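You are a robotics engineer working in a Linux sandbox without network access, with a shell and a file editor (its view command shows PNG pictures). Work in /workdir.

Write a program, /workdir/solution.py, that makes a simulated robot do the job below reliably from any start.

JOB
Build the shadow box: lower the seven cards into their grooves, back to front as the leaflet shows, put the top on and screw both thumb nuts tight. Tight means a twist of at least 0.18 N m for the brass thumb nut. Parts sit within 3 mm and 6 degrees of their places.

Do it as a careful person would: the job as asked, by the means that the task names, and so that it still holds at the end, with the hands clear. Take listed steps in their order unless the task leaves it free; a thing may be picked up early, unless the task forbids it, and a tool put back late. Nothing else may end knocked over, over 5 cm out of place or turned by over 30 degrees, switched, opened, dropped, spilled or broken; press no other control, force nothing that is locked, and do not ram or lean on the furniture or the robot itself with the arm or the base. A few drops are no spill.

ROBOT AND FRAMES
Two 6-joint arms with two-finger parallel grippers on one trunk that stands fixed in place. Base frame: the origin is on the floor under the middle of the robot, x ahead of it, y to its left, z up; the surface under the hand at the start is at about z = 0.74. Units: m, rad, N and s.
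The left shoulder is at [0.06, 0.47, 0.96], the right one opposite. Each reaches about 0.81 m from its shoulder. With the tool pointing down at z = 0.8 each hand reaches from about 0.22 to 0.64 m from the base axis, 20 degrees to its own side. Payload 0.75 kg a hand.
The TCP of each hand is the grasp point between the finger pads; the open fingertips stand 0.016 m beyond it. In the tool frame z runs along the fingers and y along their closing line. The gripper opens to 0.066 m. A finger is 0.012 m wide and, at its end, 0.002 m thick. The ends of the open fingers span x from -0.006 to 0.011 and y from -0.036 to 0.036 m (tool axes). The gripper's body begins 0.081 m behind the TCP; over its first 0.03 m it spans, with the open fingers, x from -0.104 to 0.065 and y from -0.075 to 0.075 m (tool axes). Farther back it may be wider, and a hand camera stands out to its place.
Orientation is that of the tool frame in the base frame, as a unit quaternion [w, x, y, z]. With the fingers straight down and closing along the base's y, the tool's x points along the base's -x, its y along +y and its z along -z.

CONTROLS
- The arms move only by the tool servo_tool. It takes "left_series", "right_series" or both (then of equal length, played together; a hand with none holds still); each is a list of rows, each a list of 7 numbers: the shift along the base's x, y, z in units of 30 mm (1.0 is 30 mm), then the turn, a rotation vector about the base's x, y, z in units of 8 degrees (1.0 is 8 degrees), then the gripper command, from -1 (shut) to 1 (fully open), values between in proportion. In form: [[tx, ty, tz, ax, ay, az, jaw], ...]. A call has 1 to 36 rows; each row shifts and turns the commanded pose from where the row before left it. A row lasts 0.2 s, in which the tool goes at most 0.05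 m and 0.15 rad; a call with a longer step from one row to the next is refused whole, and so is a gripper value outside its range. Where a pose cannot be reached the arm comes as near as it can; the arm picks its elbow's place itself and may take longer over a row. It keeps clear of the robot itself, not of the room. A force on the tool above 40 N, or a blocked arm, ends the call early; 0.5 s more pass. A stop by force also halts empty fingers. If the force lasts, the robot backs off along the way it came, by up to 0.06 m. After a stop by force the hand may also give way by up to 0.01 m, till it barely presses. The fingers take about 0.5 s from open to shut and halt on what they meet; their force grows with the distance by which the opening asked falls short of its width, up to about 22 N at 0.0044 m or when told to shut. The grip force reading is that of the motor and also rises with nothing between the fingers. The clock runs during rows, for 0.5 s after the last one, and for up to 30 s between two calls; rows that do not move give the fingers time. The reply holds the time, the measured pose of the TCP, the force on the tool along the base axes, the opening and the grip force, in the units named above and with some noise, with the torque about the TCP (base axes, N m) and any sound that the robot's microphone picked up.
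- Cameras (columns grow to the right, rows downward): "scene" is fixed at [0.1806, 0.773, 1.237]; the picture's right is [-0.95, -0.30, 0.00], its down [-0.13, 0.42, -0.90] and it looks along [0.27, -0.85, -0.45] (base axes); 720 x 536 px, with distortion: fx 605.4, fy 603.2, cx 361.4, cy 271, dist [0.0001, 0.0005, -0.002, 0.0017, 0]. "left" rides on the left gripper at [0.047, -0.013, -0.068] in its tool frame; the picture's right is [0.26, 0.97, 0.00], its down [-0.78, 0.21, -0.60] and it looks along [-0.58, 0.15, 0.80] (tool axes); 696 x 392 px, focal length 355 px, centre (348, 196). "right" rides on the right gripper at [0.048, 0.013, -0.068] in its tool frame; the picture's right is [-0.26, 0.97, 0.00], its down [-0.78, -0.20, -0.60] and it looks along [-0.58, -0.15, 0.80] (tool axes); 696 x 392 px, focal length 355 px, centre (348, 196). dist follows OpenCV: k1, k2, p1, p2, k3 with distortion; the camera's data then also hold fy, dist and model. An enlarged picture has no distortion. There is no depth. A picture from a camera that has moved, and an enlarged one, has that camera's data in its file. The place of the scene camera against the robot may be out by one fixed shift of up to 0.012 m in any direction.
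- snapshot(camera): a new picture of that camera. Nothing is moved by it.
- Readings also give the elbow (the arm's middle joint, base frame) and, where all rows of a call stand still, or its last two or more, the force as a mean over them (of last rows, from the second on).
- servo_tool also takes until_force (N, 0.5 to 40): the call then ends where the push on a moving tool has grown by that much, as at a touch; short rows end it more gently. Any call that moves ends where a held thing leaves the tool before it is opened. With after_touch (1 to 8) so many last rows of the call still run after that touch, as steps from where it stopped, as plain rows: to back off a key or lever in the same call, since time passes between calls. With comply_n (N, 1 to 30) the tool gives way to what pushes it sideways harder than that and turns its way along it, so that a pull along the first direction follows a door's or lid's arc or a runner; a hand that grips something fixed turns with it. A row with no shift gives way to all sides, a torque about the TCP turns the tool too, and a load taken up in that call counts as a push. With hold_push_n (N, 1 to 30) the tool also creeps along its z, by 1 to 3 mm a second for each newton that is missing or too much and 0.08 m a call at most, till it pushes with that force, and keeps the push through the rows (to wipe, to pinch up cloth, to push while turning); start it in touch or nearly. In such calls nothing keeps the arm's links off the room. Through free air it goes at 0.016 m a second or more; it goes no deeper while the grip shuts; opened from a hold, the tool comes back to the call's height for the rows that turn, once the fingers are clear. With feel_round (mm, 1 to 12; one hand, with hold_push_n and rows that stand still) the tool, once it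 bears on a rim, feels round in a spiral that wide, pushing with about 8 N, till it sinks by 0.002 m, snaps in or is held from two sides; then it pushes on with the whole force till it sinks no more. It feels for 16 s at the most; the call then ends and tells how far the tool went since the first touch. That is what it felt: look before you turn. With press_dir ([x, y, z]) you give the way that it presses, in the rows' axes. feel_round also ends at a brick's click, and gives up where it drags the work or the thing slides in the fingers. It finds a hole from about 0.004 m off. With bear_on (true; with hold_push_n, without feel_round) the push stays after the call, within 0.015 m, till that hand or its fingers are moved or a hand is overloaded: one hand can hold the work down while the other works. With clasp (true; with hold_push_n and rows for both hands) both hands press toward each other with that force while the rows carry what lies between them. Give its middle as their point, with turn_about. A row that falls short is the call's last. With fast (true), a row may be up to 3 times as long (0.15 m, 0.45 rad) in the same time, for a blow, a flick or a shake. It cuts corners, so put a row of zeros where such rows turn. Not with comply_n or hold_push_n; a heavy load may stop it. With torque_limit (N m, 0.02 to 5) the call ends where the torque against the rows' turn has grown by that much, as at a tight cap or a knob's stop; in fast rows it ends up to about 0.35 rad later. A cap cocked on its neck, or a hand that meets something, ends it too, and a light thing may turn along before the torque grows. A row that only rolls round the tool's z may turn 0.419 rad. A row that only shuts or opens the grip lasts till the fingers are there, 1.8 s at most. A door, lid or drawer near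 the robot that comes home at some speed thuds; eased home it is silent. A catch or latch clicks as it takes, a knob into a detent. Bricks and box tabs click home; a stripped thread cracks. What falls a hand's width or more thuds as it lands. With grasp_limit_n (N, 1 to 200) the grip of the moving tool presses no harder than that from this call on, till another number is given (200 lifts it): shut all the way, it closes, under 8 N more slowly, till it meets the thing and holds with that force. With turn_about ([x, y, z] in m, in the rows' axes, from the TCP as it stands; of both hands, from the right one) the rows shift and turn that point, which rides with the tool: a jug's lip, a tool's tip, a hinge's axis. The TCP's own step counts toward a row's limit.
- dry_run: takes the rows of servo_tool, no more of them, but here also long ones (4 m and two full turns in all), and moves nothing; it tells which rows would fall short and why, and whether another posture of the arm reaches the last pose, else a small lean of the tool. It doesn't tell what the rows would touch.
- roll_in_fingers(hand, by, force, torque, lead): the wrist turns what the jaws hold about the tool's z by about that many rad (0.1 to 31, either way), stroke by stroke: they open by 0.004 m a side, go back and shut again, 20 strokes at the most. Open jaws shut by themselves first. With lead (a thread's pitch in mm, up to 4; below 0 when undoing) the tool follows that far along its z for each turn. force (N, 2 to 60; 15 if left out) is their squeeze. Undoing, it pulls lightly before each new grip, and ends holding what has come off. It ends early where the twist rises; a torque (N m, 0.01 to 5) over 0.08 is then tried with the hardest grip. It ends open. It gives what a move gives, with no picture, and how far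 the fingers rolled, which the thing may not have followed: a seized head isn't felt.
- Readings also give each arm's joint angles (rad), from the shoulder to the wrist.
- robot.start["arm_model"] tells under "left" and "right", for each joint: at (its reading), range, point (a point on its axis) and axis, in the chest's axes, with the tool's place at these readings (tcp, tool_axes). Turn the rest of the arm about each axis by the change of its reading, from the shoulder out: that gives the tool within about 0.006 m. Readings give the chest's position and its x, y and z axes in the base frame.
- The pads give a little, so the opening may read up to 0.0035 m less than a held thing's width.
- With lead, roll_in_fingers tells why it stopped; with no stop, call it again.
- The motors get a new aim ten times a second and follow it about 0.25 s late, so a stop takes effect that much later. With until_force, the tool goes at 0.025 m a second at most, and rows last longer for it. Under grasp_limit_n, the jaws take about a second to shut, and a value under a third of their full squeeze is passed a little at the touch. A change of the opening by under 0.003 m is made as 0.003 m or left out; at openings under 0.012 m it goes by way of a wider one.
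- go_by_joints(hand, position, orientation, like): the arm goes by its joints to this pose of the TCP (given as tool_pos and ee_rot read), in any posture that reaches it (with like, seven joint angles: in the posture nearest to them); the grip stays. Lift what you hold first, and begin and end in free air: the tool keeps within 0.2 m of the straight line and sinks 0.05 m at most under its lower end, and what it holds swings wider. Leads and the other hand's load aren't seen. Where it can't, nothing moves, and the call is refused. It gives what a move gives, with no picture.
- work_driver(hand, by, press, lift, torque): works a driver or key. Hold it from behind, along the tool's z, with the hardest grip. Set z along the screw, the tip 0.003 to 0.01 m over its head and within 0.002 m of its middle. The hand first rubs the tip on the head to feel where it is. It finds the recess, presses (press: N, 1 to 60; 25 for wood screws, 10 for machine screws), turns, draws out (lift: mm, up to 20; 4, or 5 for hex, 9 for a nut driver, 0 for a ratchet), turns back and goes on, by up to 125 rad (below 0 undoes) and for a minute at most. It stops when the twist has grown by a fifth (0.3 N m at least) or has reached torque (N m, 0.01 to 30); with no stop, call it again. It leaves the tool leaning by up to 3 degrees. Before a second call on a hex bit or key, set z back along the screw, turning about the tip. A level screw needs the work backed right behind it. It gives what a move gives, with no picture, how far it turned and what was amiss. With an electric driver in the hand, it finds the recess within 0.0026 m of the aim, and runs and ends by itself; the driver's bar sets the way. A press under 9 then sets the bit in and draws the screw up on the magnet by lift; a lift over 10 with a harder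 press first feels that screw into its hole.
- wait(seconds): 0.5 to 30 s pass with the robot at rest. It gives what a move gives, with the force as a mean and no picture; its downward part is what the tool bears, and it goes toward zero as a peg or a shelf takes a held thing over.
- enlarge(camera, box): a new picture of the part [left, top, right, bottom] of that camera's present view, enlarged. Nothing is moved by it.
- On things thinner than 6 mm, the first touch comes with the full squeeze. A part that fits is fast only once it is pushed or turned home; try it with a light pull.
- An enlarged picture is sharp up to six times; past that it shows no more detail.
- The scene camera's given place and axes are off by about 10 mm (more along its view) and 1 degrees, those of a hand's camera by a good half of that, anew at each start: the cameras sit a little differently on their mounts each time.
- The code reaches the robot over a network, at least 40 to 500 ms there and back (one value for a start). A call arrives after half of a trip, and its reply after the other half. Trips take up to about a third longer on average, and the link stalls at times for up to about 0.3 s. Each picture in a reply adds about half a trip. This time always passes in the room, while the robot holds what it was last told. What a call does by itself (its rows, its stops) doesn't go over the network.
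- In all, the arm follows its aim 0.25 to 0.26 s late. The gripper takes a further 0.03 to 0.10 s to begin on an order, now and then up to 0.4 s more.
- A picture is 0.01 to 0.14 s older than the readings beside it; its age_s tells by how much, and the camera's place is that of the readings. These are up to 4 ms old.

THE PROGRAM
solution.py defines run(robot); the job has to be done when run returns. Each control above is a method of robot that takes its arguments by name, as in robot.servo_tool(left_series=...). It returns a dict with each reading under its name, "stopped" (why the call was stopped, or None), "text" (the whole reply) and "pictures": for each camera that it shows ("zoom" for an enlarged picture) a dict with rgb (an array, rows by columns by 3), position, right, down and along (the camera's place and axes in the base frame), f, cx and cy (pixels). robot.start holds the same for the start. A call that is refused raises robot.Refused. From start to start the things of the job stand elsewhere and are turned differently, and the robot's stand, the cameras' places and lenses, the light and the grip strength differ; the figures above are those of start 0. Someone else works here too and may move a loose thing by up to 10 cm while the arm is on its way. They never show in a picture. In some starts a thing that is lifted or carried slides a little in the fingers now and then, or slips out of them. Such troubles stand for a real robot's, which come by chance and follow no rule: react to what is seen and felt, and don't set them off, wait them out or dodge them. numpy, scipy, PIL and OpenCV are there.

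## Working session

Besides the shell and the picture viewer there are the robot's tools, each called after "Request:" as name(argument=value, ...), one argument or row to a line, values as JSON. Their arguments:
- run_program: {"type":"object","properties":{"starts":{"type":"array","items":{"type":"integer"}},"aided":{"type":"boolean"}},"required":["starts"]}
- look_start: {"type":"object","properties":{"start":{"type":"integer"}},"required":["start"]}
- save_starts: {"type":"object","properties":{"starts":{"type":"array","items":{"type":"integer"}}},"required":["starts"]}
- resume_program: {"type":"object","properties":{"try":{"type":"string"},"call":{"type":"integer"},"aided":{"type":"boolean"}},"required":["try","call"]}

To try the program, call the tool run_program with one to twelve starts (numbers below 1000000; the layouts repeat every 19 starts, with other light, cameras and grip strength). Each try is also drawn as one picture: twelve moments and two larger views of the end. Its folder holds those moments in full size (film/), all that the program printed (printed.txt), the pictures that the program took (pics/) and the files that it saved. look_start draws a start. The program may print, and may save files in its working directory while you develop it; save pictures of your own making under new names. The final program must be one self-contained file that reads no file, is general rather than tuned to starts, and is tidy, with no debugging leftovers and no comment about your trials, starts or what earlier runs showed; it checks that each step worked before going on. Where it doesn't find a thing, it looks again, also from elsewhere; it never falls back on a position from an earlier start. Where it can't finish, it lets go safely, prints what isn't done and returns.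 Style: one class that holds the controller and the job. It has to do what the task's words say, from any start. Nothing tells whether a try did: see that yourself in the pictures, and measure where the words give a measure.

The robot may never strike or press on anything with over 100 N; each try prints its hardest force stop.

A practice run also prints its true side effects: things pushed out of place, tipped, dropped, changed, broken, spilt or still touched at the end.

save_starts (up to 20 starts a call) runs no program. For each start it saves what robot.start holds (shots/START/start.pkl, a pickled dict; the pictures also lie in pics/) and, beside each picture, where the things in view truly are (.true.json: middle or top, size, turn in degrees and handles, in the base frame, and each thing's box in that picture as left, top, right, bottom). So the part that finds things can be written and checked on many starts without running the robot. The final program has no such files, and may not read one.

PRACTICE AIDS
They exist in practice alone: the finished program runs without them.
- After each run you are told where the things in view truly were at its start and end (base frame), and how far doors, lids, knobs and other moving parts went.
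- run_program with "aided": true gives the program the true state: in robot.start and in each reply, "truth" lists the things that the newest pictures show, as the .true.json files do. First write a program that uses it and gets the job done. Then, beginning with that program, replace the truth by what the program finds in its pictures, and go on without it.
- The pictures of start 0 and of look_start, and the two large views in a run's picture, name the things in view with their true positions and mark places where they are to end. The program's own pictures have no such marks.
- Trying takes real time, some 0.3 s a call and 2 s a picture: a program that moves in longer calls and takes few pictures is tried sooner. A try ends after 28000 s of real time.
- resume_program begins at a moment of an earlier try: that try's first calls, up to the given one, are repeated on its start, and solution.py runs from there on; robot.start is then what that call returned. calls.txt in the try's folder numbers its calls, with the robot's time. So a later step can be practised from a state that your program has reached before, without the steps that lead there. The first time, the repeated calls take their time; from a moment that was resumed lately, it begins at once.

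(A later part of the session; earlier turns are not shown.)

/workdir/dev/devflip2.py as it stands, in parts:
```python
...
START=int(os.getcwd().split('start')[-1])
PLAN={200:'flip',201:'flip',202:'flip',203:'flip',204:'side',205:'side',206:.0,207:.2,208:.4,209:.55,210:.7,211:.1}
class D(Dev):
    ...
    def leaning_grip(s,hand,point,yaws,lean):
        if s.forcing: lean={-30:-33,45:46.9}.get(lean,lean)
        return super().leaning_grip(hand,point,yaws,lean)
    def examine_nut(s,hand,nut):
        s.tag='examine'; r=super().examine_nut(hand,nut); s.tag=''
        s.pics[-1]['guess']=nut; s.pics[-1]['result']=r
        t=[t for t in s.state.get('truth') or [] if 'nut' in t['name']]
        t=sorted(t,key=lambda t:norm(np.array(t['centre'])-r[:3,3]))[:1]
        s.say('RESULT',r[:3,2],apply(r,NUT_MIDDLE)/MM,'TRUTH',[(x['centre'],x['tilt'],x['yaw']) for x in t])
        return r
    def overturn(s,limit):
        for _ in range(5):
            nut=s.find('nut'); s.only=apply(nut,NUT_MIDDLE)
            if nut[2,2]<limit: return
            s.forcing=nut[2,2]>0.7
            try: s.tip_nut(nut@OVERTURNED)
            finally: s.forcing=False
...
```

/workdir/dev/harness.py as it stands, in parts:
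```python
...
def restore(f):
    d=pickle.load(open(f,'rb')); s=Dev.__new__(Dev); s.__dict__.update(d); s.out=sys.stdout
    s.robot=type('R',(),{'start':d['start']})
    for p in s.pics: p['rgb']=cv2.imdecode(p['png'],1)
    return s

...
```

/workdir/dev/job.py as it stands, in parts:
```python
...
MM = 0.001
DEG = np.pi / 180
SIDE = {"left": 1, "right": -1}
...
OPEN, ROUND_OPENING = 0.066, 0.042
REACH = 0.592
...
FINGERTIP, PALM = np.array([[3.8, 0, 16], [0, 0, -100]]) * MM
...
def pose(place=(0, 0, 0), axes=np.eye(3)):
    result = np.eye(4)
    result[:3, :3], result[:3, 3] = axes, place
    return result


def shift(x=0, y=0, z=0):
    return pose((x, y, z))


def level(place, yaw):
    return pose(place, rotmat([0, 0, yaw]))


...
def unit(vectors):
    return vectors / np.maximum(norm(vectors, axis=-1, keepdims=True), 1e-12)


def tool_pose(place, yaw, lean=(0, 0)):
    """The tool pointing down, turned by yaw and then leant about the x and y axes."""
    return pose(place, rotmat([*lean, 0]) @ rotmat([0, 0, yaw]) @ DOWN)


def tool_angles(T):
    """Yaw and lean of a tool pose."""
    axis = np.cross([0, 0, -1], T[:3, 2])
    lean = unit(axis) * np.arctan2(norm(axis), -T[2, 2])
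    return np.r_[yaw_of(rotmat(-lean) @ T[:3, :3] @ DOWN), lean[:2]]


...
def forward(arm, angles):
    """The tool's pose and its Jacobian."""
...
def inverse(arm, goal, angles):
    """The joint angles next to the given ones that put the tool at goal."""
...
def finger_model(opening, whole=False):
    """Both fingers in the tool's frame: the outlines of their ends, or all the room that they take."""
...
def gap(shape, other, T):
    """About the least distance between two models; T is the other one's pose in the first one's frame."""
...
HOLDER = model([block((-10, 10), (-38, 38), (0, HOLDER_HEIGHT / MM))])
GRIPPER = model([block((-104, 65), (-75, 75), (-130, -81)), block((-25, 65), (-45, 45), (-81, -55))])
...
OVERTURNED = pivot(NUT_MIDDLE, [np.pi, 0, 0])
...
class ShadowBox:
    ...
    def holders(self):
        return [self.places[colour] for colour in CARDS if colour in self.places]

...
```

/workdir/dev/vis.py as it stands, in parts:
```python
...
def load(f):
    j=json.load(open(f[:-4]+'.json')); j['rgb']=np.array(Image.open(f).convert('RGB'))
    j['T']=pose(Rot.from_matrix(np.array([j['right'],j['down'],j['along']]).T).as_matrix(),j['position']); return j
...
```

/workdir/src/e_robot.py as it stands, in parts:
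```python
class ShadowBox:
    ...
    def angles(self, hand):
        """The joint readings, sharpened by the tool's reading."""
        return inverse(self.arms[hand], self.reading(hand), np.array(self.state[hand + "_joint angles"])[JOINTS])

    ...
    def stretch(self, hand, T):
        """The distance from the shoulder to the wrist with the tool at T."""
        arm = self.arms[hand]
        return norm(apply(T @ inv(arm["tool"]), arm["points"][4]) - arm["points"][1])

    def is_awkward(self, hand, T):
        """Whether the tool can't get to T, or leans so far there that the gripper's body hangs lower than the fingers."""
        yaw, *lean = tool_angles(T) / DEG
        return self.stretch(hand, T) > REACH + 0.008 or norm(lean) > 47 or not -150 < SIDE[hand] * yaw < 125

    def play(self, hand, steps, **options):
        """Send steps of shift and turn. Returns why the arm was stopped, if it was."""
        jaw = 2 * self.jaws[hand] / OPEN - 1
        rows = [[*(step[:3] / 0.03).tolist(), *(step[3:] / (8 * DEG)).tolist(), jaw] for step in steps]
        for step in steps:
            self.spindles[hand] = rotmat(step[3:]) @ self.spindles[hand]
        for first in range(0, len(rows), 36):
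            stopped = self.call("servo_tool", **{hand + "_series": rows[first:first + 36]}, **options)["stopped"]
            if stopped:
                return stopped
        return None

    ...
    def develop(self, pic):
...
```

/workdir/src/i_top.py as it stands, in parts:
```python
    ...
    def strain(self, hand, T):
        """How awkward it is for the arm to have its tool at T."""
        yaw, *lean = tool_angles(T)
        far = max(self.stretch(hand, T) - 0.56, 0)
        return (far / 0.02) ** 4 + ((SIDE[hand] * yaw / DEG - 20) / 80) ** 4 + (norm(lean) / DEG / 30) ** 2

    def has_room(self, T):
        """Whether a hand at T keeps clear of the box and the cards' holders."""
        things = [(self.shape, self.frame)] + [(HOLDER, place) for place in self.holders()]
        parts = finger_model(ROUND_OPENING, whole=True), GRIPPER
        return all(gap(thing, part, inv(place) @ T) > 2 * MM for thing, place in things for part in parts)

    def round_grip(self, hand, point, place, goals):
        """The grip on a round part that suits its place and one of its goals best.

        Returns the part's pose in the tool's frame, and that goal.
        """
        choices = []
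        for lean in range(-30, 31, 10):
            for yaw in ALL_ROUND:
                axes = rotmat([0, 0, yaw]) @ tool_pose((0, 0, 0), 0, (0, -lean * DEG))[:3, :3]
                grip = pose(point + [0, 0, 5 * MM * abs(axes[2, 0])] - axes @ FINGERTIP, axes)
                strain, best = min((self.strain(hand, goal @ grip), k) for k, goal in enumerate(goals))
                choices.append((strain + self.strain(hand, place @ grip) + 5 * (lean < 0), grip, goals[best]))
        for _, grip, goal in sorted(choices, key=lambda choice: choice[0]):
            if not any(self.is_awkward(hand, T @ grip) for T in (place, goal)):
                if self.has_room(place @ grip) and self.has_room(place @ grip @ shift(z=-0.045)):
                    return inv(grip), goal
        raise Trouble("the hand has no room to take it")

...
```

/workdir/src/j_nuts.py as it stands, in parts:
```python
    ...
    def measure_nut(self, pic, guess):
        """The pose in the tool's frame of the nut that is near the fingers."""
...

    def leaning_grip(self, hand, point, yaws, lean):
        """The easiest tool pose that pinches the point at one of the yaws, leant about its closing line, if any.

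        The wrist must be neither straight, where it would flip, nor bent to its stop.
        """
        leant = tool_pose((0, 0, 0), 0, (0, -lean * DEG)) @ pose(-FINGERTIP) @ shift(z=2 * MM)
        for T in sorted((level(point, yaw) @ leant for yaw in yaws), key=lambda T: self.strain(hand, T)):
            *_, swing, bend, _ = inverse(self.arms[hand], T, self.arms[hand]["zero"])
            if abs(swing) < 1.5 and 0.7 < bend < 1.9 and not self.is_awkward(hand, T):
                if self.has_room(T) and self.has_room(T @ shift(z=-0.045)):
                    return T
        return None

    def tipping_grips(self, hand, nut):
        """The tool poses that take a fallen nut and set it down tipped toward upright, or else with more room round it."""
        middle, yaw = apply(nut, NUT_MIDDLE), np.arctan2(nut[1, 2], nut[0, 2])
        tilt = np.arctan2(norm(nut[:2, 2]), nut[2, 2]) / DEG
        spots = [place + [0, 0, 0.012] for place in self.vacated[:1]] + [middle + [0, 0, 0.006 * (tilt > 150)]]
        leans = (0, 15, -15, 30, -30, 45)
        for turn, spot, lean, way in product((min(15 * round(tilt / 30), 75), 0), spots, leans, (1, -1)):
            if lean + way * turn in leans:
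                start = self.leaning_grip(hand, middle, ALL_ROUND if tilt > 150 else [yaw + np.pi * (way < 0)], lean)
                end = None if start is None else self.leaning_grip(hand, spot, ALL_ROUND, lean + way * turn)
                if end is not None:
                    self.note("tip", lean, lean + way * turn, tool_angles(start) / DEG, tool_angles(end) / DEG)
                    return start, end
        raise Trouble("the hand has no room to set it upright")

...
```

```bash
cd /workdir && cat > t2.py <<'E'
import sys,pickle,glob; sys.path.insert(0,'dev')
from tools import *
for f in sorted(glob.glob('runs/04[0-2]*/log.pkl')):
    d=pickle.load(open(f,'rb')); q=np.array([m[3] for m in d['moves']]); k=q[:,4].argmin()
    print(f.split('/')[1],'bend %.2f..%.2f swing %.2f'%(q[:,4].min(),q[:,4].max(),np.abs(q[:,3]).max()),k,len(q),end=' | ')
E
python3 t2.py
```

```text
040_start140 bend 0.25..1.90 swing 1.16 130 213 | 040_start141 bend 0.38..1.86 swing 1.42 142 273 | 040_start142 bend 0.25..1.91 swing 1.41 140 280 | 040_start143 bend 0.42..1.88 swing 1.35 181 318 | 040_start144 bend 0.39..1.65 swing 1.61 134 276 | 040_start145 bend 0.47..1.93 swing 1.37 156 280 | 040_start146 bend 0.46..1.51 swing 1.43 142 278 | 040_start147 bend 0.43..1.90 swing 1.36 165 316 | 040_start148 bend 0.37..1.77 swing 1.37 169 286 | 040_start149 bend 0.55..1.59 swing 1.39 160 340 | 040_start150 bend 0.46..1.65 swing 1.61 146 247 | 040_start151 bend 0.43..1.46 swing 1.56 143 242 | 041_start152 bend 0.48..1.49 swing 1.50 158 281 | 041_start153 bend 0.49..1.65 swing 1.43 149 272 | 041_start154 bend 0.44..1.92 swing 1.44 165 305 | 041_start155 bend 0.46..1.55 swing 1.43 160 272 | 041_start156 bend 0.45..1.52 swing 1.39 155 288 | 041_start157 bend 0.46..1.77 swing 1.61 147 312 | 041_start158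 bend 0.41..1.41 swing 1.57 141 259 | 041_start159 bend 0.25..1.90 swing 1.43 129 245 | 041_start160 bend 0.42..1.91 swing 1.50 167 336 | 041_start162 bend 0.43..1.54 swing 1.39 166 309 | 041_start166 bend 0.43..1.60 swing 1.41 167 362 | 041_start169 bend 0.46..1.50 swing 1.61 150 251 | 042_start171 bend 0.41..1.54 swing 1.45 147 296 | 042_start172 bend 0.58..1.63 swing 1.39 164 337 | 042_start173 bend 0.45..1.52 swing 1.42 146 289 | 042_start176 bend 0.46..1.83 swing 1.41 159 303 | 042_start177 bend 0.43..1.44 swing 1.62 139 225 | 042_start180 bend 0.28..1.59 swing 1.36 131 286 | 042_start181 bend 0.45..1.87 swing 1.39 175 313 | 042_start182 bend 0.38..1.85 swing 1.63 139 286 | 042_start183 bend 0.43..1.53 swing 1.39 146 287 | 042_start184 bend 0.37..1.91 swing 1.49 174 305 | 042_start186 bend 0.38..1.65 swing 1.43 151 289 | 042_start187 bend 0.45..1.56 swing 1.40 157 279 | 
```

```bash
cd /workdir && cat > t2.py <<'E'
import sys,pickle,glob; sys.path.insert(0,'dev')
from tools import *
for r in ('040_start140','040_start142','042_start180','042_start182','042_start171','041_start158'):
    d=pickle.load(open('runs/%s/log.pkl'%r,'rb')); q=np.array([m[3] for m in d['moves']]); k=q[:,4].argmin()
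    h=d['moves'][k][0]; T=forward(d['arms'][h],q[k])[0]; print(r,h,q[k],T[:3,3],tool_angles(T)/DEG,'before',q[k-1],'after',q[k+1])
E
python3 t2.py
```

```text
040_start140 left [ 0.23  0.26  2.39  0.35  0.25 -0.93] [0.37 0.38 0.78] [-47.75  -8.07 -13.4 ] before [ 0.23  0.18  2.38  0.25  0.33 -0.82] after [ 0.24  0.26  2.38  0.3   0.26 -0.87]
040_start142 left [ 0.36  0.33  2.29 -0.36  0.25  0.26] [0.4  0.36 0.78] [-25.49  -1.14 -17.55] before [ 0.36  0.26  2.29 -0.26  0.32  0.14] after [ 0.37  0.32  2.28 -0.32  0.26  0.2 ]
042_start180 left [ 0.3   0.32  2.27  0.15  0.28 -0.54] [0.4  0.36 0.78] [-40.53  -6.86 -14.26] before [ 0.3   0.26  2.27  0.11  0.36 -0.51] after [ 0.3   0.25  2.27  0.1   0.36 -0.5 ]
042_start182 left [ 0.63  0.4   2.13 -0.59  0.38  1.  ] [0.41 0.27 0.78] [ -8.99  -0.13 -20.81] before [ 0.63  0.34  2.12 -0.51  0.44  0.91] after [ 0.63  0.33  2.13 -0.51  0.44  0.91]
042_start171 right [ 0.41  0.53  1.93 -0.5   0.41  1.11] [ 0.49 -0.32  0.77] [-15.2   -2.92 -21.01] before [ 0.41  0.53  1.93 -0.52  0.41  1.14] after [ 0.41  0.48  1.92 -0.44  0.47  1.04]
041_start158 right [ 0.62  0.39  2.22 -0.71  0.41  1.63] [ 0.38 -0.3   0.77] [-21.05  -5.74 -18.27] before [ 0.62  0.33  2.22 -0.63  0.45  1.53] after [ 0.62  0.33  2.22 -0.61  0.47  1.52]
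```

```bash
cd /workdir && cat > t2.py <<'E'
import sys,pickle,glob; sys.path.insert(0,'dev')
from tools import *
bad=0;n=0; B=[]
for f in sorted(glob.glob('runs/04[025]*/log.pkl'))[::2]:
    d=pickle.load(open(f,'rb'))
    for h,_,_,q in d['moves'][::2]:
        arm=d['arms'][h]; T=forward(arm,q)[0]; r=inverse(arm,T,arm['zero']); n+=1
        if np.abs(r-q)[:5].max()>0.02: bad+=1; B.append((h,q,r,tool_angles(T)/DEG))
print(n,bad)
for b in B[:10]: print(*b)
E
python3 t2.py
```

```text
2560 2
left [0.94 0.73 0.82 0.25 1.23 2.42] [ 0.94  1.35 -0.43  0.24  1.84  2.57] [ 87.01 -24.96  -1.23]
left [0.95 0.7  0.9  0.27 1.18 2.42] [ 0.95  1.4  -0.51  0.26  1.87  2.6 ] [ 87.17 -25.6   -0.43]
```

```bash
cd /workdir && python3 - <<'E'
def sub(f,a,b):
    s=open(f).read(); assert s.count(a)==1,(f,a,s.count(a)); open(f,'w').write(s.replace(a,b))
def between(f,a,b,new):
    s=open(f).read(); i=s.index(a); j=s.index(b,i); open(f,'w').write(s[:i]+new+s[j:])
between('src/e_robot.py','    def is_awkward','    def play','''    def is_awkward(self, hand, T):
        """Whether T is out of reach, hangs the gripper's body lower than the fingers, or would make the wrist flip."""
        yaw, *lean = tool_angles(T) / DEG
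        if self.stretch(hand, T) > REACH + 0.008 or norm(lean) > 47 or not -150 < SIDE[hand] * yaw < 125:
            return True
        *_, swing, bend, _ = inverse(self.arms[hand], T, self.angles(hand))
        return abs(swing) > 2.2 or not 0.3 < bend < 2.1

''')
between('src/j_nuts.py','    def leaning_grip','    def tipping_grips','''    def leaning_grip(self, hand, point, yaws, lean):
        """The easiest tool pose that pinches the point at one of the yaws, leant about its closing line, if any."""
        leant = tool_pose((0, 0, 0), 0, (0, -lean * DEG)) @ pose(-FINGERTIP) @ shift(z=2 * MM)
        grips = sorted((level(point, yaw) @ leant for yaw in yaws), key=lambda T: self.strain(hand, T))
        return next((T for T in grips if not self.is_awkward(hand, T) and self.has_room(T)), None)

''')
between('src/i_top.py','    def has_room','    def round_grip','''    def has_room(self, T):
        """Whether a hand keeps clear of the box and the cards' holders at T, and where it looks before going there."""
        things = [(self.shape, self.frame)] + [(HOLDER, place) for place in self.holders()]
        parts = finger_model(ROUND_OPENING, whole=True), GRIPPER
        return all(gap(thing, part, inv(place) @ T @ shift(z=back)) > 2 * MM
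                   for (thing, place), part, back in product(things, parts, (0, -0.045)))

''')
sub('src/i_top.py','''            if not any(self.is_awkward(hand, T @ grip) for T in (place, goal)):
                if self.has_room(place @ grip) and self.has_room(place @ grip @ shift(z=-0.045)):
                    return inv(grip), goal
''','''            if not any(self.is_awkward(hand, T @ grip) for T in (place, goal)) and self.has_room(place @ grip):
                return inv(grip), goal
''')
sub('src/i_top.py','''        return (far / 0.02) ** 4 + (''','''        return (far / 0.02) ** 4 + (''')
s=open('dev/devflip2.py').read()
s=s.replace("r=super().examine_nut(hand,nut); s.tag=''\n","r,q=super().examine_nut(hand,nut); s.tag=''\n        if r is None: return r,q\n").replace("for x in t])\n        return r\n","for x in t])\n        return r,q\n")
s=s.replace("PLAN={200:'flip',201:'flip',202:'flip',203:'flip',204:'side',205:'side',206:.0,207:.2,208:.4,209:.55,210:.7,211:.1}","PLAN={220:'flip',221:'flip',222:'flip',223:'flip',224:'side',225:'side',226:.0,227:.2,228:.3,229:.05,230:.15,231:.1}")
s=s.replace("    def overturn(s,limit):","    def measure_nut(s,pic,guess):\n        if s.forcing: return super().measure_nut(pic,guess@OVERTURNED)@OVERTURNED\n        return super().measure_nut(pic,guess)\n    def overturn(s,limit):")
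s=s.replace("        if s.forcing: lean={-30:-33,45:46.9}.get(lean,lean)\n","        if s.forcing: lean={-30:-33,45:46.9}.get(lean,lean)\n")
open('dev/devflip2.py','w').write(s)
E
python3 dev/build.py; cp dev/devflip2.py solution.py; cat > t2.py <<'E'
import sys; sys.path.insert(0,'dev')
from tools import *
for st,call in ((208,267),(211,263),(206,285),(206,323)):
    s=restore('runs/045_start%d/log.pkl'%st)
    p=[p for p in s.pics if p['call']==call][0]; s.frame=p['frame']; s.look=lambda *a,**k:s.develop(dict(p)); s.angles=lambda h:p['angles']
    nut,_=s.examine_nut('right',p['guess']); s.vacated=[np.array([.5,-.3,.745])]; t=time.time()
    try: a,b=s.tipping_grips('right',nut); print([inverse(s.arms['right'],T,p['angles'])[3:] for T in (a,b)],time.time()-t)
    except Trouble as e: print(e,time.time()-t)
E
python3 t2.py | grep -v -E "evidence|examine"
```

```text
the hand has no room to set it upright 0.13109540939331055
328 585.3 tip -15 0 [-8.89  2.32 14.82] [-15.   0.   0.]
[array([0.17, 1.36, 0.65]), array([0.  , 0.92, 0.62])] 0.05291438102722168
616 1039.0 tip -30 45 [-45.    21.21  21.21] [-15.   -11.65 -43.47]
[array([0.45, 1.42, 0.91]), array([-1.68,  0.58,  2.4 ])] 0.03831124305725098
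616 1039.0 tip 0 45 [89.64  0.    0.  ] [-15.   -11.65 -43.47]
[array([-0.  ,  1.02, -1.11]), array([-1.68,  0.58,  2.4 ])] 0.033475399017333984
```

```bash
cd /workdir && python3 - <<'E'
def between(f,a,b,new):
    s=open(f).read(); i=s.index(a); j=s.index(b,i); open(f,'w').write(s[:i]+new+s[j:])
between('src/j_nuts.py','    def leaning_grip','    def tipping_grips','''    def leaning_grip(self, hand, point, yaws, lean):
        """A tool pose that pinches the point at one of the yaws, leant about its closing line, best sideways; or None."""
        outward = unit((point - self.arms[hand]["points"][1]) * [1, 1, 0])
        leant = tool_pose((0, 0, 0), 0, (0, -lean * DEG)) @ pose(-FINGERTIP) @ shift(z=2 * MM)
        grips = [level(point, yaw) @ leant for yaw in yaws]
        grips.sort(key=lambda T: self.strain(hand, T) + 10 * (T[:3, 2] @ outward) ** 2)
        return next((T for T in grips if not self.is_awkward(hand, T) and self.has_room(T)), None)

''')
E
python3 dev/build.py; python3 t2.py | grep -v -E "evidence|examine"
```

```text
the hand has no room to set it upright 0.1330716609954834
328 585.3 tip -15 0 [-8.89  2.32 14.82] [-15.   0.   0.]
[array([0.17, 1.36, 0.65]), array([0.  , 0.92, 0.62])] 0.08706140518188477
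616 1039.0 tip -30 45 [-60.    25.98  15.  ] [-60.   -38.97 -22.5 ]
[array([0.54, 1.23, 1.05]), array([-0.88,  1.14,  2.26])] 0.05053305625915527
616 1039.0 tip 0 45 [89.64  0.    0.  ] [-60.   -38.97 -22.5 ]
[array([-0.  ,  1.02, -1.11]), array([-0.88,  1.14,  2.26])] 0.08382558822631836
```

Request:
run_program(
  starts=[220,221,222,223,224,225,226,227,228,229,230,231],
  aided=true,
)

```text
start 220: the program ran to its end; ended at 901 s after 574 calls; force stops 0; side effects: none; picture: runs/046_start220/film.png
truly, at the start (base frame, m): black tree card middle [0.41, -0.28, 0.787], turned -90.0 degrees; green meadow card middle [0.405, 0.095, 0.787], turned -90.0 degrees; teal pine wood card middle [0.53, -0.28, 0.787], turned -90.0 degrees; blue hill card middle [0.465, 0.095, 0.787], turned -90.0 degrees; purple mountain card middle [0.47, -0.28, 0.787], turned -90.0 degrees; pink cloud card middle [0.345, 0.095, 0.787], turned -90.0 degrees; yellow sun card middle [0.525, 0.095, 0.787], turned -90.0 degrees; oak top with a knob middle [0.413, 0.274, 0.766], turned 100.0 degrees; brass thumb nut middle [0.505, -0.4, 0.751], turned 90.0 degrees; brass thumb nut middle [0.435, -0.4, 0.751], turned 90.0 degrees; grooved oak frame middle [0.45, -0.09, 0.802], turned -90.0 degrees; shadow box project tray middle [0.43, -0.09, 0.75], turned -90.0 degrees
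truly, at the end (base frame, m): black tree card middle [0.325, -0.06, 0.797], turned -96.0 degrees; green meadow card middle [0.334, -0.061, 0.797], turned -96.0 degrees; teal pine wood card middle [0.344, -0.061, 0.797], turned -96.0 degrees; blue hill card middle [0.352, -0.062, 0.797], turned -97.0 degrees; oak top with a knob middle [0.353, -0.062, 0.851], turned 84.0 degrees; brass thumb nut middle [0.36, 0.004, 0.852], turned 68.0 degrees; brass thumb nut middle [0.345, -0.129, 0.852], turned 109.0 degrees; grooved oak frame middle [0.352, -0.062, 0.802], turned -96.0 degrees; shadow box project tray middle [0.43, -0.09, 0.75], turned -90.0 degrees
Trouble with putting the left nut on: the nut is not at the fingers.
The right nut is down and bore 0.30 N m.
The left nut is down and bore 0.30 N m.
Trouble with putting the box back: the hand has no room to take it.
Trouble with putting the box back: the hand has no room to take it.
Trouble with putting the box back: the hand has no room to take it.
Trouble with putting the box back: the hand has no room to take it.
Trouble with putting the box back: the hand has no room to take it.
Not done: putting the box back.

start 221: the program ran to its end; ended at 955 s after 560 calls; force stops 0; side effects: none; picture: runs/046_start221/film.png
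truly, at the start (base frame, m): black tree card middle [0.46, -0.18, 0.787], turned -90.0 degrees; green meadow card middle [0.455, 0.195, 0.787], turned -90.0 degrees; teal pine wood card middle [0.58, -0.18, 0.787], turned -90.0 degrees; blue hill card middle [0.515, 0.195, 0.787], turned -90.0 degrees; purple mountain card middle [0.52, -0.18, 0.787], turned -90.0 degrees; pink cloud card middle [0.395, 0.195, 0.787], turned -90.0 degrees; yellow sun card middle [0.575, 0.195, 0.787], turned -90.0 degrees; oak top with a knob middle [0.406, 0.353, 0.766], turned -6.0 degrees; brass thumb nut middle [0.555, -0.3, 0.751], turned 90.0 degrees; brass thumb nut middle [0.485, -0.3, 0.751], turned 90.0 degrees; grooved oak frame middle [0.499, 0.01, 0.802], turned -90.0 degrees; shadow box project tray middle [0.48, 0.01, 0.75], turned -90.0 degrees
truly, at the end (base frame, m): black tree card middle [0.402, 0.006, 0.797], turned -87.0 degrees; green meadow card middle [0.411, 0.007, 0.797], turned -87.0 degrees; teal pine wood card middle [0.42, 0.007, 0.797], turned -87.0 degrees; oak top with a knob middle [0.428, 0.008, 0.851], turned -87.0 degrees; brass thumb nut middle [0.425, 0.074, 0.852], turned 71.0 degrees; brass thumb nut middle [0.433, -0.06, 0.852], turned 63.0 degrees; grooved oak frame middle [0.428, 0.007, 0.802], turned -87.0 degrees; shadow box project tray middle [0.48, 0.01, 0.75], turned -90.0 degrees
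Trouble with putting the left nut on: it has slipped out of the fingers.
The right nut is down and bore 0.31 N m.
The left nut is down and bore 0.24 N m.
Trouble with putting the box back: the hand has no room to take it.
Trouble with putting the box back: the hand has no room to take it.
Trouble with putting the box back: the hand has no room to take it.
Trouble with putting the box back: the hand has no room to take it.
Trouble with putting the box back: the hand has no room to take it.
Not done: putting the box back.

start 222: the program ran to its end; ended at 1140 s after 583 calls; force stops 0; side effects: none; picture: runs/046_start222/film.png
truly, at the start (base frame, m): black tree card middle [0.41, -0.18, 0.787], turned -90.0 degrees; green meadow card middle [0.405, 0.195, 0.787], turned -90.0 degrees; teal pine wood card middle [0.53, -0.18, 0.787], turned -90.0 degrees; blue hill card middle [0.465, 0.195, 0.787], turned -90.0 degrees; purple mountain card middle [0.47, -0.18, 0.787], turned -90.0 degrees; pink cloud card middle [0.345, 0.195, 0.787], turned -90.0 degrees; yellow sun card middle [0.525, 0.195, 0.787], turned -90.0 degrees; oak top with a knob middle [0.465, 0.363, 0.766], turned -63.0 degrees; brass thumb nut middle [0.498, -0.28, 0.751], turned 155.0 degrees; brass thumb nut middle [0.439, -0.284, 0.751], turned -98.0 degrees; grooved oak frame middle [0.449, 0.01, 0.802], turned -90.0 degrees; shadow box project tray middle [0.43, 0.01, 0.75], turned -90.0 degrees
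truly, at the end (base frame, m): black tree card middle [0.41, 0.008, 0.797], turned -96.0 degrees; green meadow card middle [0.419, 0.007, 0.797], turned -96.0 degrees; teal pine wood card middle [0.428, 0.005, 0.797], turned -96.0 degrees; oak top with a knob middle [0.437, 0.005, 0.851], turned -96.0 degrees; brass thumb nut middle [0.444, 0.071, 0.852], turned 141.0 degrees; brass thumb nut middle [0.43, -0.062, 0.852], turned 100.0 degrees; grooved oak frame middle [0.437, 0.005, 0.802], turned -96.0 degrees; shadow box project tray middle [0.43, 0.01, 0.75], turned -90.0 degrees
Trouble with putting the left nut on: the nut is not at the fingers.
The right nut is down and bore 0.24 N m.
The left nut is down and bore 0.32 N m.
The shadow box is built.

start 223: the program ran to its end; ended at 890 s after 575 calls; force stops 0; side effects: none; picture: runs/046_start223/film.png
truly, at the start (base frame, m): black tree card middle [0.51, -0.23, 0.787], turned -90.0 degrees; green meadow card middle [0.505, 0.145, 0.787], turned -90.0 degrees; teal pine wood card middle [0.63, -0.23, 0.787], turned -90.0 degrees; blue hill card middle [0.565, 0.145, 0.787], turned -90.0 degrees; purple mountain card middle [0.57, -0.23, 0.787], turned -90.0 degrees; pink cloud card middle [0.445, 0.145, 0.787], turned -90.0 degrees; yellow sun card middle [0.625, 0.145, 0.787], turned -90.0 degrees; oak top with a knob middle [0.432, 0.289, 0.766], turned -12.0 degrees; brass thumb nut middle [0.585, -0.356, 0.751], turned 146.0 degrees; brass thumb nut middle [0.535, -0.35, 0.751], turned 90.0 degrees; grooved oak frame middle [0.55, -0.04, 0.802], turned -90.0 degrees; shadow box project tray middle [0.53, -0.04, 0.75], turned -90.0 degrees
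truly, at the end (base frame, m): black tree card middle [0.42, -0.018, 0.797], turned -84.0 degrees; green meadow card middle [0.429, -0.017, 0.797], turned -84.0 degrees; teal pine wood card middle [0.437, -0.016, 0.797], turned -84.0 degrees; blue hill card middle [0.446, -0.014, 0.797], turned -84.0 degrees; oak top with a knob middle [0.445, -0.014, 0.851], turned -84.0 degrees; brass thumb nut middle [0.454, -0.082, 0.852], turned -44.0 degrees; brass thumb nut middle [0.439, 0.052, 0.852], turned 119.0 degrees; grooved oak frame middle [0.446, -0.015, 0.802], turned -84.0 degrees; shadow box project tray middle [0.53, -0.04, 0.75], turned -90.0 degrees
Trouble with putting the left nut on: the nut is not at the fingers.
The right nut is down and bore 0.28 N m.
The left nut is down and bore 0.31 N m.
Trouble with putting the box back: the hand has no room to take it.
Trouble with putting the box back: the hand has no room to take it.
Trouble with putting the box back: the hand has no room to take it.
Trouble with putting the box back: the hand has no room to take it.
Trouble with putting the box back: the hand has no room to take it.
Not done: putting the box back.

start 224: the program ran to its end; ended at 868 s after 561 calls; force stops 0; side effects: none; picture: runs/046_start224/film.png
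truly, at the start (base frame, m): black tree card middle [0.51, -0.23, 0.787], turned -90.0 degrees; green meadow card middle [0.505, 0.145, 0.787], turned -90.0 degrees; teal pine wood card middle [0.63, -0.23, 0.787], turned -90.0 degrees; blue hill card middle [0.565, 0.145, 0.787], turned -90.0 degrees; purple mountain card middle [0.57, -0.23, 0.787], turned -90.0 degrees; pink cloud card middle [0.445, 0.145, 0.787], turned -90.0 degrees; yellow sun card middle [0.625, 0.145, 0.787], turned -90.0 degrees; oak top with a knob middle [0.494, 0.358, 0.767], turned 73.0 degrees; brass thumb nut middle [0.605, -0.35, 0.751], turned 90.0 degrees; brass thumb nut middle [0.535, -0.35, 0.751], turned 90.0 degrees
truly, at the end (base frame, m): black tree card middle [0.42, -0.007, 0.797], turned -93.0 degrees; green meadow card middle [0.429, -0.007, 0.797], turned -93.0 degrees; teal pine wood card middle [0.438, -0.008, 0.797], turned -93.0 degrees; blue hill card middle [0.447, -0.008, 0.797], turned -93.0 degrees; oak top with a knob middle [0.447, -0.008, 0.851], turned 87.0 degrees; brass thumb nut middle [0.45, 0.058, 0.852], turned 97.0 degrees; brass thumb nut middle [0.444, -0.075, 0.852], turned 27.0 degrees; grooved oak frame middle [0.447, -0.009, 0.802], turned -93.0 degrees; shadow box project tray middle [0.53, -0.04, 0.75], turned -90.0 degrees
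Trouble with putting the left nut on: the nut is not at the fingers.
The right nut is down and bore 0.33 N m.
The left nut is down and bore 0.29 N m.
Trouble with putting the box back: the hand has no room to take it.
Trouble with putting the box back: the hand has no room to take it.
Trouble with putting the box back: the hand has no room to take it.
Trouble with putting the box back: the hand has no room to take it.
Trouble with putting the box back: the hand has no room to take it.
Not done: putting the box back.

start 225: the program ran to its end; ended at 1119 s after 599 calls; force stops 0; side effects: none; picture: runs/046_start225/film.png
truly, at the start (base frame, m): black tree card middle [0.51, -0.18, 0.787], turned -90.0 degrees; green meadow card middle [0.505, 0.195, 0.787], turned -90.0 degrees; teal pine wood card middle [0.63, -0.18, 0.787], turned -90.0 degrees; blue hill card middle [0.565, 0.195, 0.787], turned -90.0 degrees; purple mountain card middle [0.57, -0.18, 0.787], turned -90.0 degrees; pink cloud card middle [0.445, 0.195, 0.787], turned -90.0 degrees; yellow sun card middle [0.625, 0.195, 0.787], turned -90.0 degrees; oak top with a knob middle [0.513, 0.4, 0.767], turned -153.0 degrees; brass thumb nut middle [0.613, -0.295, 0.751], turned 72.0 degrees; brass thumb nut middle [0.535, -0.3, 0.751], turned 90.0 degrees; grooved oak frame middle [0.55, 0.01, 0.802], turned -90.0 degrees
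truly, at the end (base frame, m): black tree card middle [0.425, -0.001, 0.797], turned -93.0 degrees; green meadow card middle [0.433, -0.001, 0.797], turned -93.0 degrees; teal pine wood card middle [0.443, -0.002, 0.797], turned -93.0 degrees; oak top with a knob middle [0.451, -0.002, 0.851], turned 87.0 degrees; brass thumb nut middle [0.455, 0.064, 0.852], turned 85.0 degrees; brass thumb nut middle [0.448, -0.07, 0.852], turned -124.0 degrees; grooved oak frame middle [0.451, -0.003, 0.802], turned -93.0 degrees; shadow box project tray middle [0.53, 0.01, 0.75], turned -90.0 degrees
Trouble with putting the top on: it has slipped out of the fingers.
The right nut is down and bore 0.31 N m.
The left nut is down and bore 0.32 N m.
Trouble with putting the box back: the hand has no room to take it.
Trouble with putting the box back: the hand has no room to take it.
Trouble with putting the box back: the hand has no room to take it.
Trouble with putting the box back: the hand has no room to take it.
Trouble with putting the box back: the hand has no room to take it.
Not done: putting the box back.

start 226: the program ran to its end; ended at 800 s after 518 calls; force stops 0; side effects: none; picture: runs/046_start226/film.png
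truly, at the start (base frame, m): black tree card middle [0.41, -0.28, 0.787], turned -90.0 degrees; green meadow card middle [0.405, 0.095, 0.787], turned -90.0 degrees; teal pine wood card middle [0.53, -0.28, 0.787], turned -90.0 degrees; blue hill card middle [0.465, 0.095, 0.787], turned -90.0 degrees; purple mountain card middle [0.47, -0.28, 0.787], turned -90.0 degrees; pink cloud card middle [0.345, 0.095, 0.787], turned -90.0 degrees; yellow sun card middle [0.525, 0.095, 0.787], turned -90.0 degrees; oak top with a knob middle [0.435, 0.288, 0.767], turned -173.0 degrees; brass thumb nut middle [0.493, -0.414, 0.751], turned -142.0 degrees; brass thumb nut middle [0.428, -0.412, 0.751], turned 4.0 degrees; grooved oak frame middle [0.449, -0.09, 0.802], turned -90.0 degrees; shadow box project tray middle [0.43, -0.09, 0.75], turned -90.0 degrees
truly, at the end (base frame, m): black tree card middle [0.316, -0.06, 0.797], turned -96.0 degrees; green meadow card middle [0.325, -0.061, 0.797], turned -96.0 degrees; teal pine wood card middle [0.334, -0.062, 0.797], turned -96.0 degrees; blue hill card middle [0.343, -0.062, 0.797], turned -96.0 degrees; oak top with a knob middle [0.343, -0.062, 0.851], turned 84.0 degrees; brass thumb nut middle [0.35, 0.004, 0.852], turned 150.0 degrees; brass thumb nut middle [0.336, -0.129, 0.852], turned -21.0 degrees; grooved oak frame middle [0.342, -0.062, 0.802], turned -96.0 degrees; shadow box project tray middle [0.43, -0.09, 0.75], turned -90.0 degrees
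Trouble with putting the left nut on: it has slipped out of the fingers.
The right nut is down and bore 0.32 N m.
The left nut is down and bore 0.32 N m.
Trouble with putting the box back: the hand has no room to take it.
Trouble with putting the box back: the hand has no room to take it.
Trouble with putting the box back: the hand has no room to take it.
Trouble with putting the box back: the hand has no room to take it.
Trouble with putting the box back: the hand has no room to take it.
Not done: putting the box back.

start 227: the program ran to its end; ended at 887 s after 485 calls; force stops 0; side effects: none; picture: runs/046_start227/film.png
truly, at the start (base frame, m): black tree card middle [0.36, -0.18, 0.787], turned -90.0 degrees; green meadow card middle [0.355, 0.195, 0.787], turned -90.0 degrees; teal pine wood card middle [0.48, -0.18, 0.787], turned -90.0 degrees; blue hill card middle [0.415, 0.195, 0.787], turned -90.0 degrees; purple mountain card middle [0.42, -0.18, 0.787], turned -90.0 degrees; pink cloud card middle [0.295, 0.195, 0.787], turned -90.0 degrees; yellow sun card middle [0.475, 0.195, 0.787], turned -90.0 degrees; oak top with a knob middle [0.465, 0.379, 0.767], turned 130.0 degrees; brass thumb nut middle [0.455, -0.3, 0.751], turned 90.0 degrees; brass thumb nut middle [0.385, -0.3, 0.751], turned 90.0 degrees; grooved oak frame middle [0.399, 0.01, 0.802], turned -90.0 degrees; shadow box project tray middle [0.38, 0.01, 0.75], turned -90.0 degrees
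truly, at the end (base frame, m): black tree card middle [0.371, 0.014, 0.797], turned -92.0 degrees; green meadow card middle [0.38, 0.015, 0.797], turned -92.0 degrees; teal pine wood card middle [0.389, 0.013, 0.797], turned -92.0 degrees; oak top with a knob middle [0.397, 0.014, 0.851], turned 88.0 degrees; brass thumb nut middle [0.395, -0.054, 0.852], turned -84.0 degrees; brass thumb nut middle [0.401, 0.08, 0.852], turned 94.0 degrees; grooved oak frame middle [0.398, 0.013, 0.802], turned -92.0 degrees; shadow box project tray middle [0.38, 0.01, 0.75], turned -90.0 degrees
Trouble with putting the left nut on: it has slipped out of the fingers.
The right nut is down and bore 0.32 N m.
The left nut is down and bore 0.30 N m.
The shadow box is built.

start 228: the program ran to its end; ended at 844 s after 538 calls; force stops 0; side effects: none; picture: runs/046_start228/film.png
truly, at the start (base frame, m): black tree card middle [0.46, -0.23, 0.787], turned -90.0 degrees; green meadow card middle [0.455, 0.145, 0.787], turned -90.0 degrees; teal pine wood card middle [0.58, -0.23, 0.787], turned -90.0 degrees; blue hill card middle [0.515, 0.145, 0.787], turned -90.0 degrees; purple mountain card middle [0.52, -0.23, 0.787], turned -90.0 degrees; pink cloud card middle [0.395, 0.145, 0.787], turned -90.0 degrees; yellow sun card middle [0.575, 0.145, 0.787], turned -90.0 degrees; oak top with a knob middle [0.477, 0.315, 0.766], turned 17.0 degrees; brass thumb nut middle [0.555, -0.35, 0.751], turned 90.0 degrees; brass thumb nut middle [0.495, -0.331, 0.751], turned 154.0 degrees; grooved oak frame middle [0.499, -0.04, 0.802], turned -90.0 degrees; shadow box project tray middle [0.48, -0.04, 0.75], turned -90.0 degrees
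truly, at the end (base frame, m): black tree card middle [0.399, -0.015, 0.797], turned -90.0 degrees; green meadow card middle [0.408, -0.015, 0.797], turned -90.0 degrees; teal pine wood card middle [0.417, -0.015, 0.797], turned -90.0 degrees; blue hill card middle [0.427, -0.015, 0.797], turned -90.0 degrees; oak top with a knob middle [0.427, -0.016, 0.851], turned -91.0 degrees; brass thumb nut middle [0.427, 0.051, 0.852], turned 111.0 degrees; brass thumb nut middle [0.426, -0.083, 0.852], turned -66.0 degrees; grooved oak frame middle [0.426, -0.016, 0.802], turned -90.0 degrees; shadow box project tray middle [0.48, -0.04, 0.75], turned -90.0 degrees
Trouble with putting the left nut on: it has slipped out of the fingers.
The right nut is down and bore 0.30 N m.
The left nut is down and bore 0.32 N m.
Trouble with putting the box back: the hand has no room to take it.
Trouble with putting the box back: the hand has no room to take it.
Trouble with putting the box back: the hand has no room to take it.
Trouble with putting the box back: the hand has no room to take it.
Trouble with putting the box back: the hand has no room to take it.
Not done: putting the box back.

start 229: the program ran to its end; ended at 893 s after 558 calls; force stops 0; side effects: none; picture: runs/046_start229/film.png
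truly, at the start (base frame, m): black tree card middle [0.51, -0.18, 0.787], turned -90.0 degrees; green meadow card middle [0.505, 0.195, 0.787], turned -90.0 degrees; teal pine wood card middle [0.63, -0.18, 0.787], turned -90.0 degrees; blue hill card middle [0.565, 0.195, 0.787], turned -90.0 degrees; purple mountain card middle [0.57, -0.18, 0.787], turned -90.0 degrees; pink cloud card middle [0.445, 0.195, 0.787], turned -90.0 degrees; yellow sun card middle [0.625, 0.195, 0.787], turned -90.0 degrees; oak top with a knob middle [0.505, 0.377, 0.767], turned -41.0 degrees; brass thumb nut middle [0.605, -0.3, 0.751], turned 90.0 degrees; brass thumb nut middle [0.535, -0.3, 0.751], turned 90.0 degrees; grooved oak frame middle [0.55, 0.01, 0.802], turned -90.0 degrees; shadow box project tray middle [0.53, 0.01, 0.75], turned -90.0 degrees
truly, at the end (base frame, m): black tree card middle [0.417, 0.007, 0.797], turned -98.0 degrees; green meadow card middle [0.426, 0.005, 0.797], turned -98.0 degrees; teal pine wood card middle [0.434, 0.004, 0.797], turned -98.0 degrees; blue hill card middle [0.444, 0.003, 0.797], turned -98.0 degrees; oak top with a knob middle [0.444, 0.002, 0.851], turned -97.0 degrees; brass thumb nut middle [0.435, -0.064, 0.852], turned 64.0 degrees; brass thumb nut middle [0.453, 0.069, 0.852], turned 152.0 degrees; grooved oak frame middle [0.443, 0.002, 0.802], turned -98.0 degrees; shadow box project tray middle [0.53, 0.01, 0.75], turned -90.0 degrees
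Trouble with putting the left nut on: it has slipped out of the fingers.
The right nut is down and bore 0.31 N m.
The left nut is down and bore 0.30 N m.
Trouble with putting the box back: the hand has no room to take it.
Trouble with putting the box back: the hand has no room to take it.
Trouble with putting the box back: the hand has no room to take it.
Trouble with putting the box back: the hand has no room to take it.
Trouble with putting the box back: the hand has no room to take it.
Not done: putting the box back.

start 230: the program ran to its end; ended at 914 s after 581 calls; force stops 0; side effects: none; picture: runs/046_start230/film.png
truly, at the start (base frame, m): black tree card middle [0.46, -0.18, 0.787], turned -90.0 degrees; green meadow card middle [0.455, 0.195, 0.787], turned -90.0 degrees; teal pine wood card middle [0.58, -0.18, 0.787], turned -90.0 degrees; blue hill card middle [0.515, 0.195, 0.787], turned -90.0 degrees; purple mountain card middle [0.52, -0.18, 0.787], turned -90.0 degrees; pink cloud card middle [0.395, 0.195, 0.787], turned -90.0 degrees; yellow sun card middle [0.575, 0.195, 0.787], turned -90.0 degrees; oak top with a knob middle [0.374, 0.352, 0.767], turned 17.0 degrees; brass thumb nut middle [0.555, -0.3, 0.751], turned 90.0 degrees; brass thumb nut middle [0.478, -0.32, 0.751], turned 27.0 degrees; grooved oak frame middle [0.5, 0.01, 0.802], turned -90.0 degrees; shadow box project tray middle [0.48, 0.01, 0.75], turned -90.0 degrees
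truly, at the end (base frame, m): black tree card middle [0.4, 0.004, 0.797], turned -86.0 degrees; green meadow card middle [0.409, 0.005, 0.797], turned -86.0 degrees; teal pine wood card middle [0.418, 0.006, 0.797], turned -86.0 degrees; oak top with a knob middle [0.427, 0.006, 0.851], turned -86.0 degrees; brass thumb nut middle [0.432, -0.061, 0.852], turned -108.0 degrees; brass thumb nut middle [0.423, 0.073, 0.852], turned 37.0 degrees; grooved oak frame middle [0.427, 0.006, 0.802], turned -86.0 degrees; shadow box project tray middle [0.48, 0.01, 0.75], turned -90.0 degrees
Trouble with putting the left nut on: it has slipped out of the fingers.
The right nut is down and bore 0.33 N m.
The left nut is down and bore 0.30 N m.
Trouble with putting the box back: the hand has no room to take it.
Trouble with putting the box back: the hand has no room to take it.
Trouble with putting the box back: the hand has no room to take it.
Trouble with putting the box back: the hand has no room to take it.
Trouble with putting the box back: the hand has no room to take it.
Not done: putting the box back.

start 231: the program ran to its end; ended at 912 s after 557 calls; force stops 0; side effects: none; picture: runs/046_start231/film.png
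truly, at the start (base frame, m): black tree card middle [0.46, -0.18, 0.787], turned -90.0 degrees; green meadow card middle [0.455, 0.195, 0.787], turned -90.0 degrees; teal pine wood card middle [0.58, -0.18, 0.787], turned -90.0 degrees; blue hill card middle [0.515, 0.195, 0.787], turned -90.0 degrees; purple mountain card middle [0.52, -0.18, 0.787], turned -90.0 degrees; pink cloud card middle [0.395, 0.195, 0.787], turned -90.0 degrees; yellow sun card middle [0.575, 0.195, 0.787], turned -90.0 degrees; oak top with a knob middle [0.559, 0.397, 0.767], turned -112.0 degrees; brass thumb nut middle [0.537, -0.308, 0.751], turned 68.0 degrees; brass thumb nut middle [0.485, -0.3, 0.751], turned 90.0 degrees; grooved oak frame middle [0.5, 0.01, 0.802], turned -90.0 degrees; shadow box project tray middle [0.48, 0.01, 0.75], turned -90.0 degrees
truly, at the end (base frame, m): black tree card middle [0.406, 0.001, 0.797], turned -100.0 degrees; green meadow card middle [0.415, 0.0, 0.797], turned -100.0 degrees; teal pine wood card middle [0.424, -0.002, 0.797], turned -100.0 degrees; blue hill card middle [0.433, -0.004, 0.797], turned -100.0 degrees; oak top with a knob middle [0.433, -0.003, 0.851], turned -100.0 degrees; brass thumb nut middle [0.444, 0.062, 0.852], turned 65.0 degrees; brass thumb nut middle [0.421, -0.07, 0.852], turned 31.0 degrees; grooved oak frame middle [0.432, -0.004, 0.802], turned -100.0 degrees; shadow box project tray middle [0.48, 0.01, 0.75], turned -90.0 degrees
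Trouble with putting the left nut on: it has slipped out of the fingers.
The right nut is down and bore 0.31 N m.
The left nut is down and bore 0.33 N m.
Trouble with putting the box back: the hand has no room to take it.
Trouble with putting the box back: the hand has no room to take it.
Trouble with putting the box back: the hand has no room to take it.
Trouble with putting the box back: the hand has no room to take it.
Trouble with putting the box back: the hand has no room to take it.
Not done: putting the box back.
```

```bash
cd /workdir && ls src dev runs | tail -120 && wc -l src/*.py
```

```text
035_start108
035_start109
035_start110
035_start111
036_start106
037_start106
037_start112
037_start115
038_start112
038_start114
038_start115
038_start116
038_start117
038_start118
038_start119
038_start120
038_start121
038_start125
038_start131
038_start132
039_start116
039_start118
039_start122
039_start123
039_start124
039_start126
039_start127
039_start129
039_start130
039_start133
039_start134
039_start135
040_start140
040_start141
040_start142
040_start143
040_start144
040_start145
040_start146
040_start147
040_start148
040_start149
040_start150
040_start151
041_start152
041_start153
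041_start154
041_start155
041_start156
041_start157
041_start158
041_start159
041_start160
041_start162
041_start166
041_start169
042_start171
042_start172
042_start173
042_start176
042_start177
042_start180
042_start181
042_start182
042_start183
042_start184
042_start186
042_start187
043_start10810
043_start11911
043_start13012
043_start1901
043_start2002
043_start3103
043_start4204
043_start5305
043_start6406
043_start7507
043_start8608
043_start9709
044_start0
044_start1
044_start2
044_start3
045_start200
045_start201
045_start202
045_start203
045_start204
045_start205
045_start206
045_start207
045_start208
045_start209
045_start210
045_start211
046_start220
046_start221
046_start222
046_start223
046_start224
046_start225
046_start226
046_start227
046_start228
046_start229
046_start230
046_start231

src:
a_geometry.py
b_models.py
c_fit.py
e_robot.py
f_find.py
g_frame.py
h_cards.py
i_top.py
j_nuts.py
k_job.py
  155 src/a_geometry.py
  104 src/b_models.py
  176 src/c_fit.py
  236 src/e_robot.py
  247 src/f_find.py
   90 src/g_frame.py
   92 src/h_cards.py
  100 src/i_top.py
  215 src/j_nuts.py
   59 src/k_job.py
 1474 total
```

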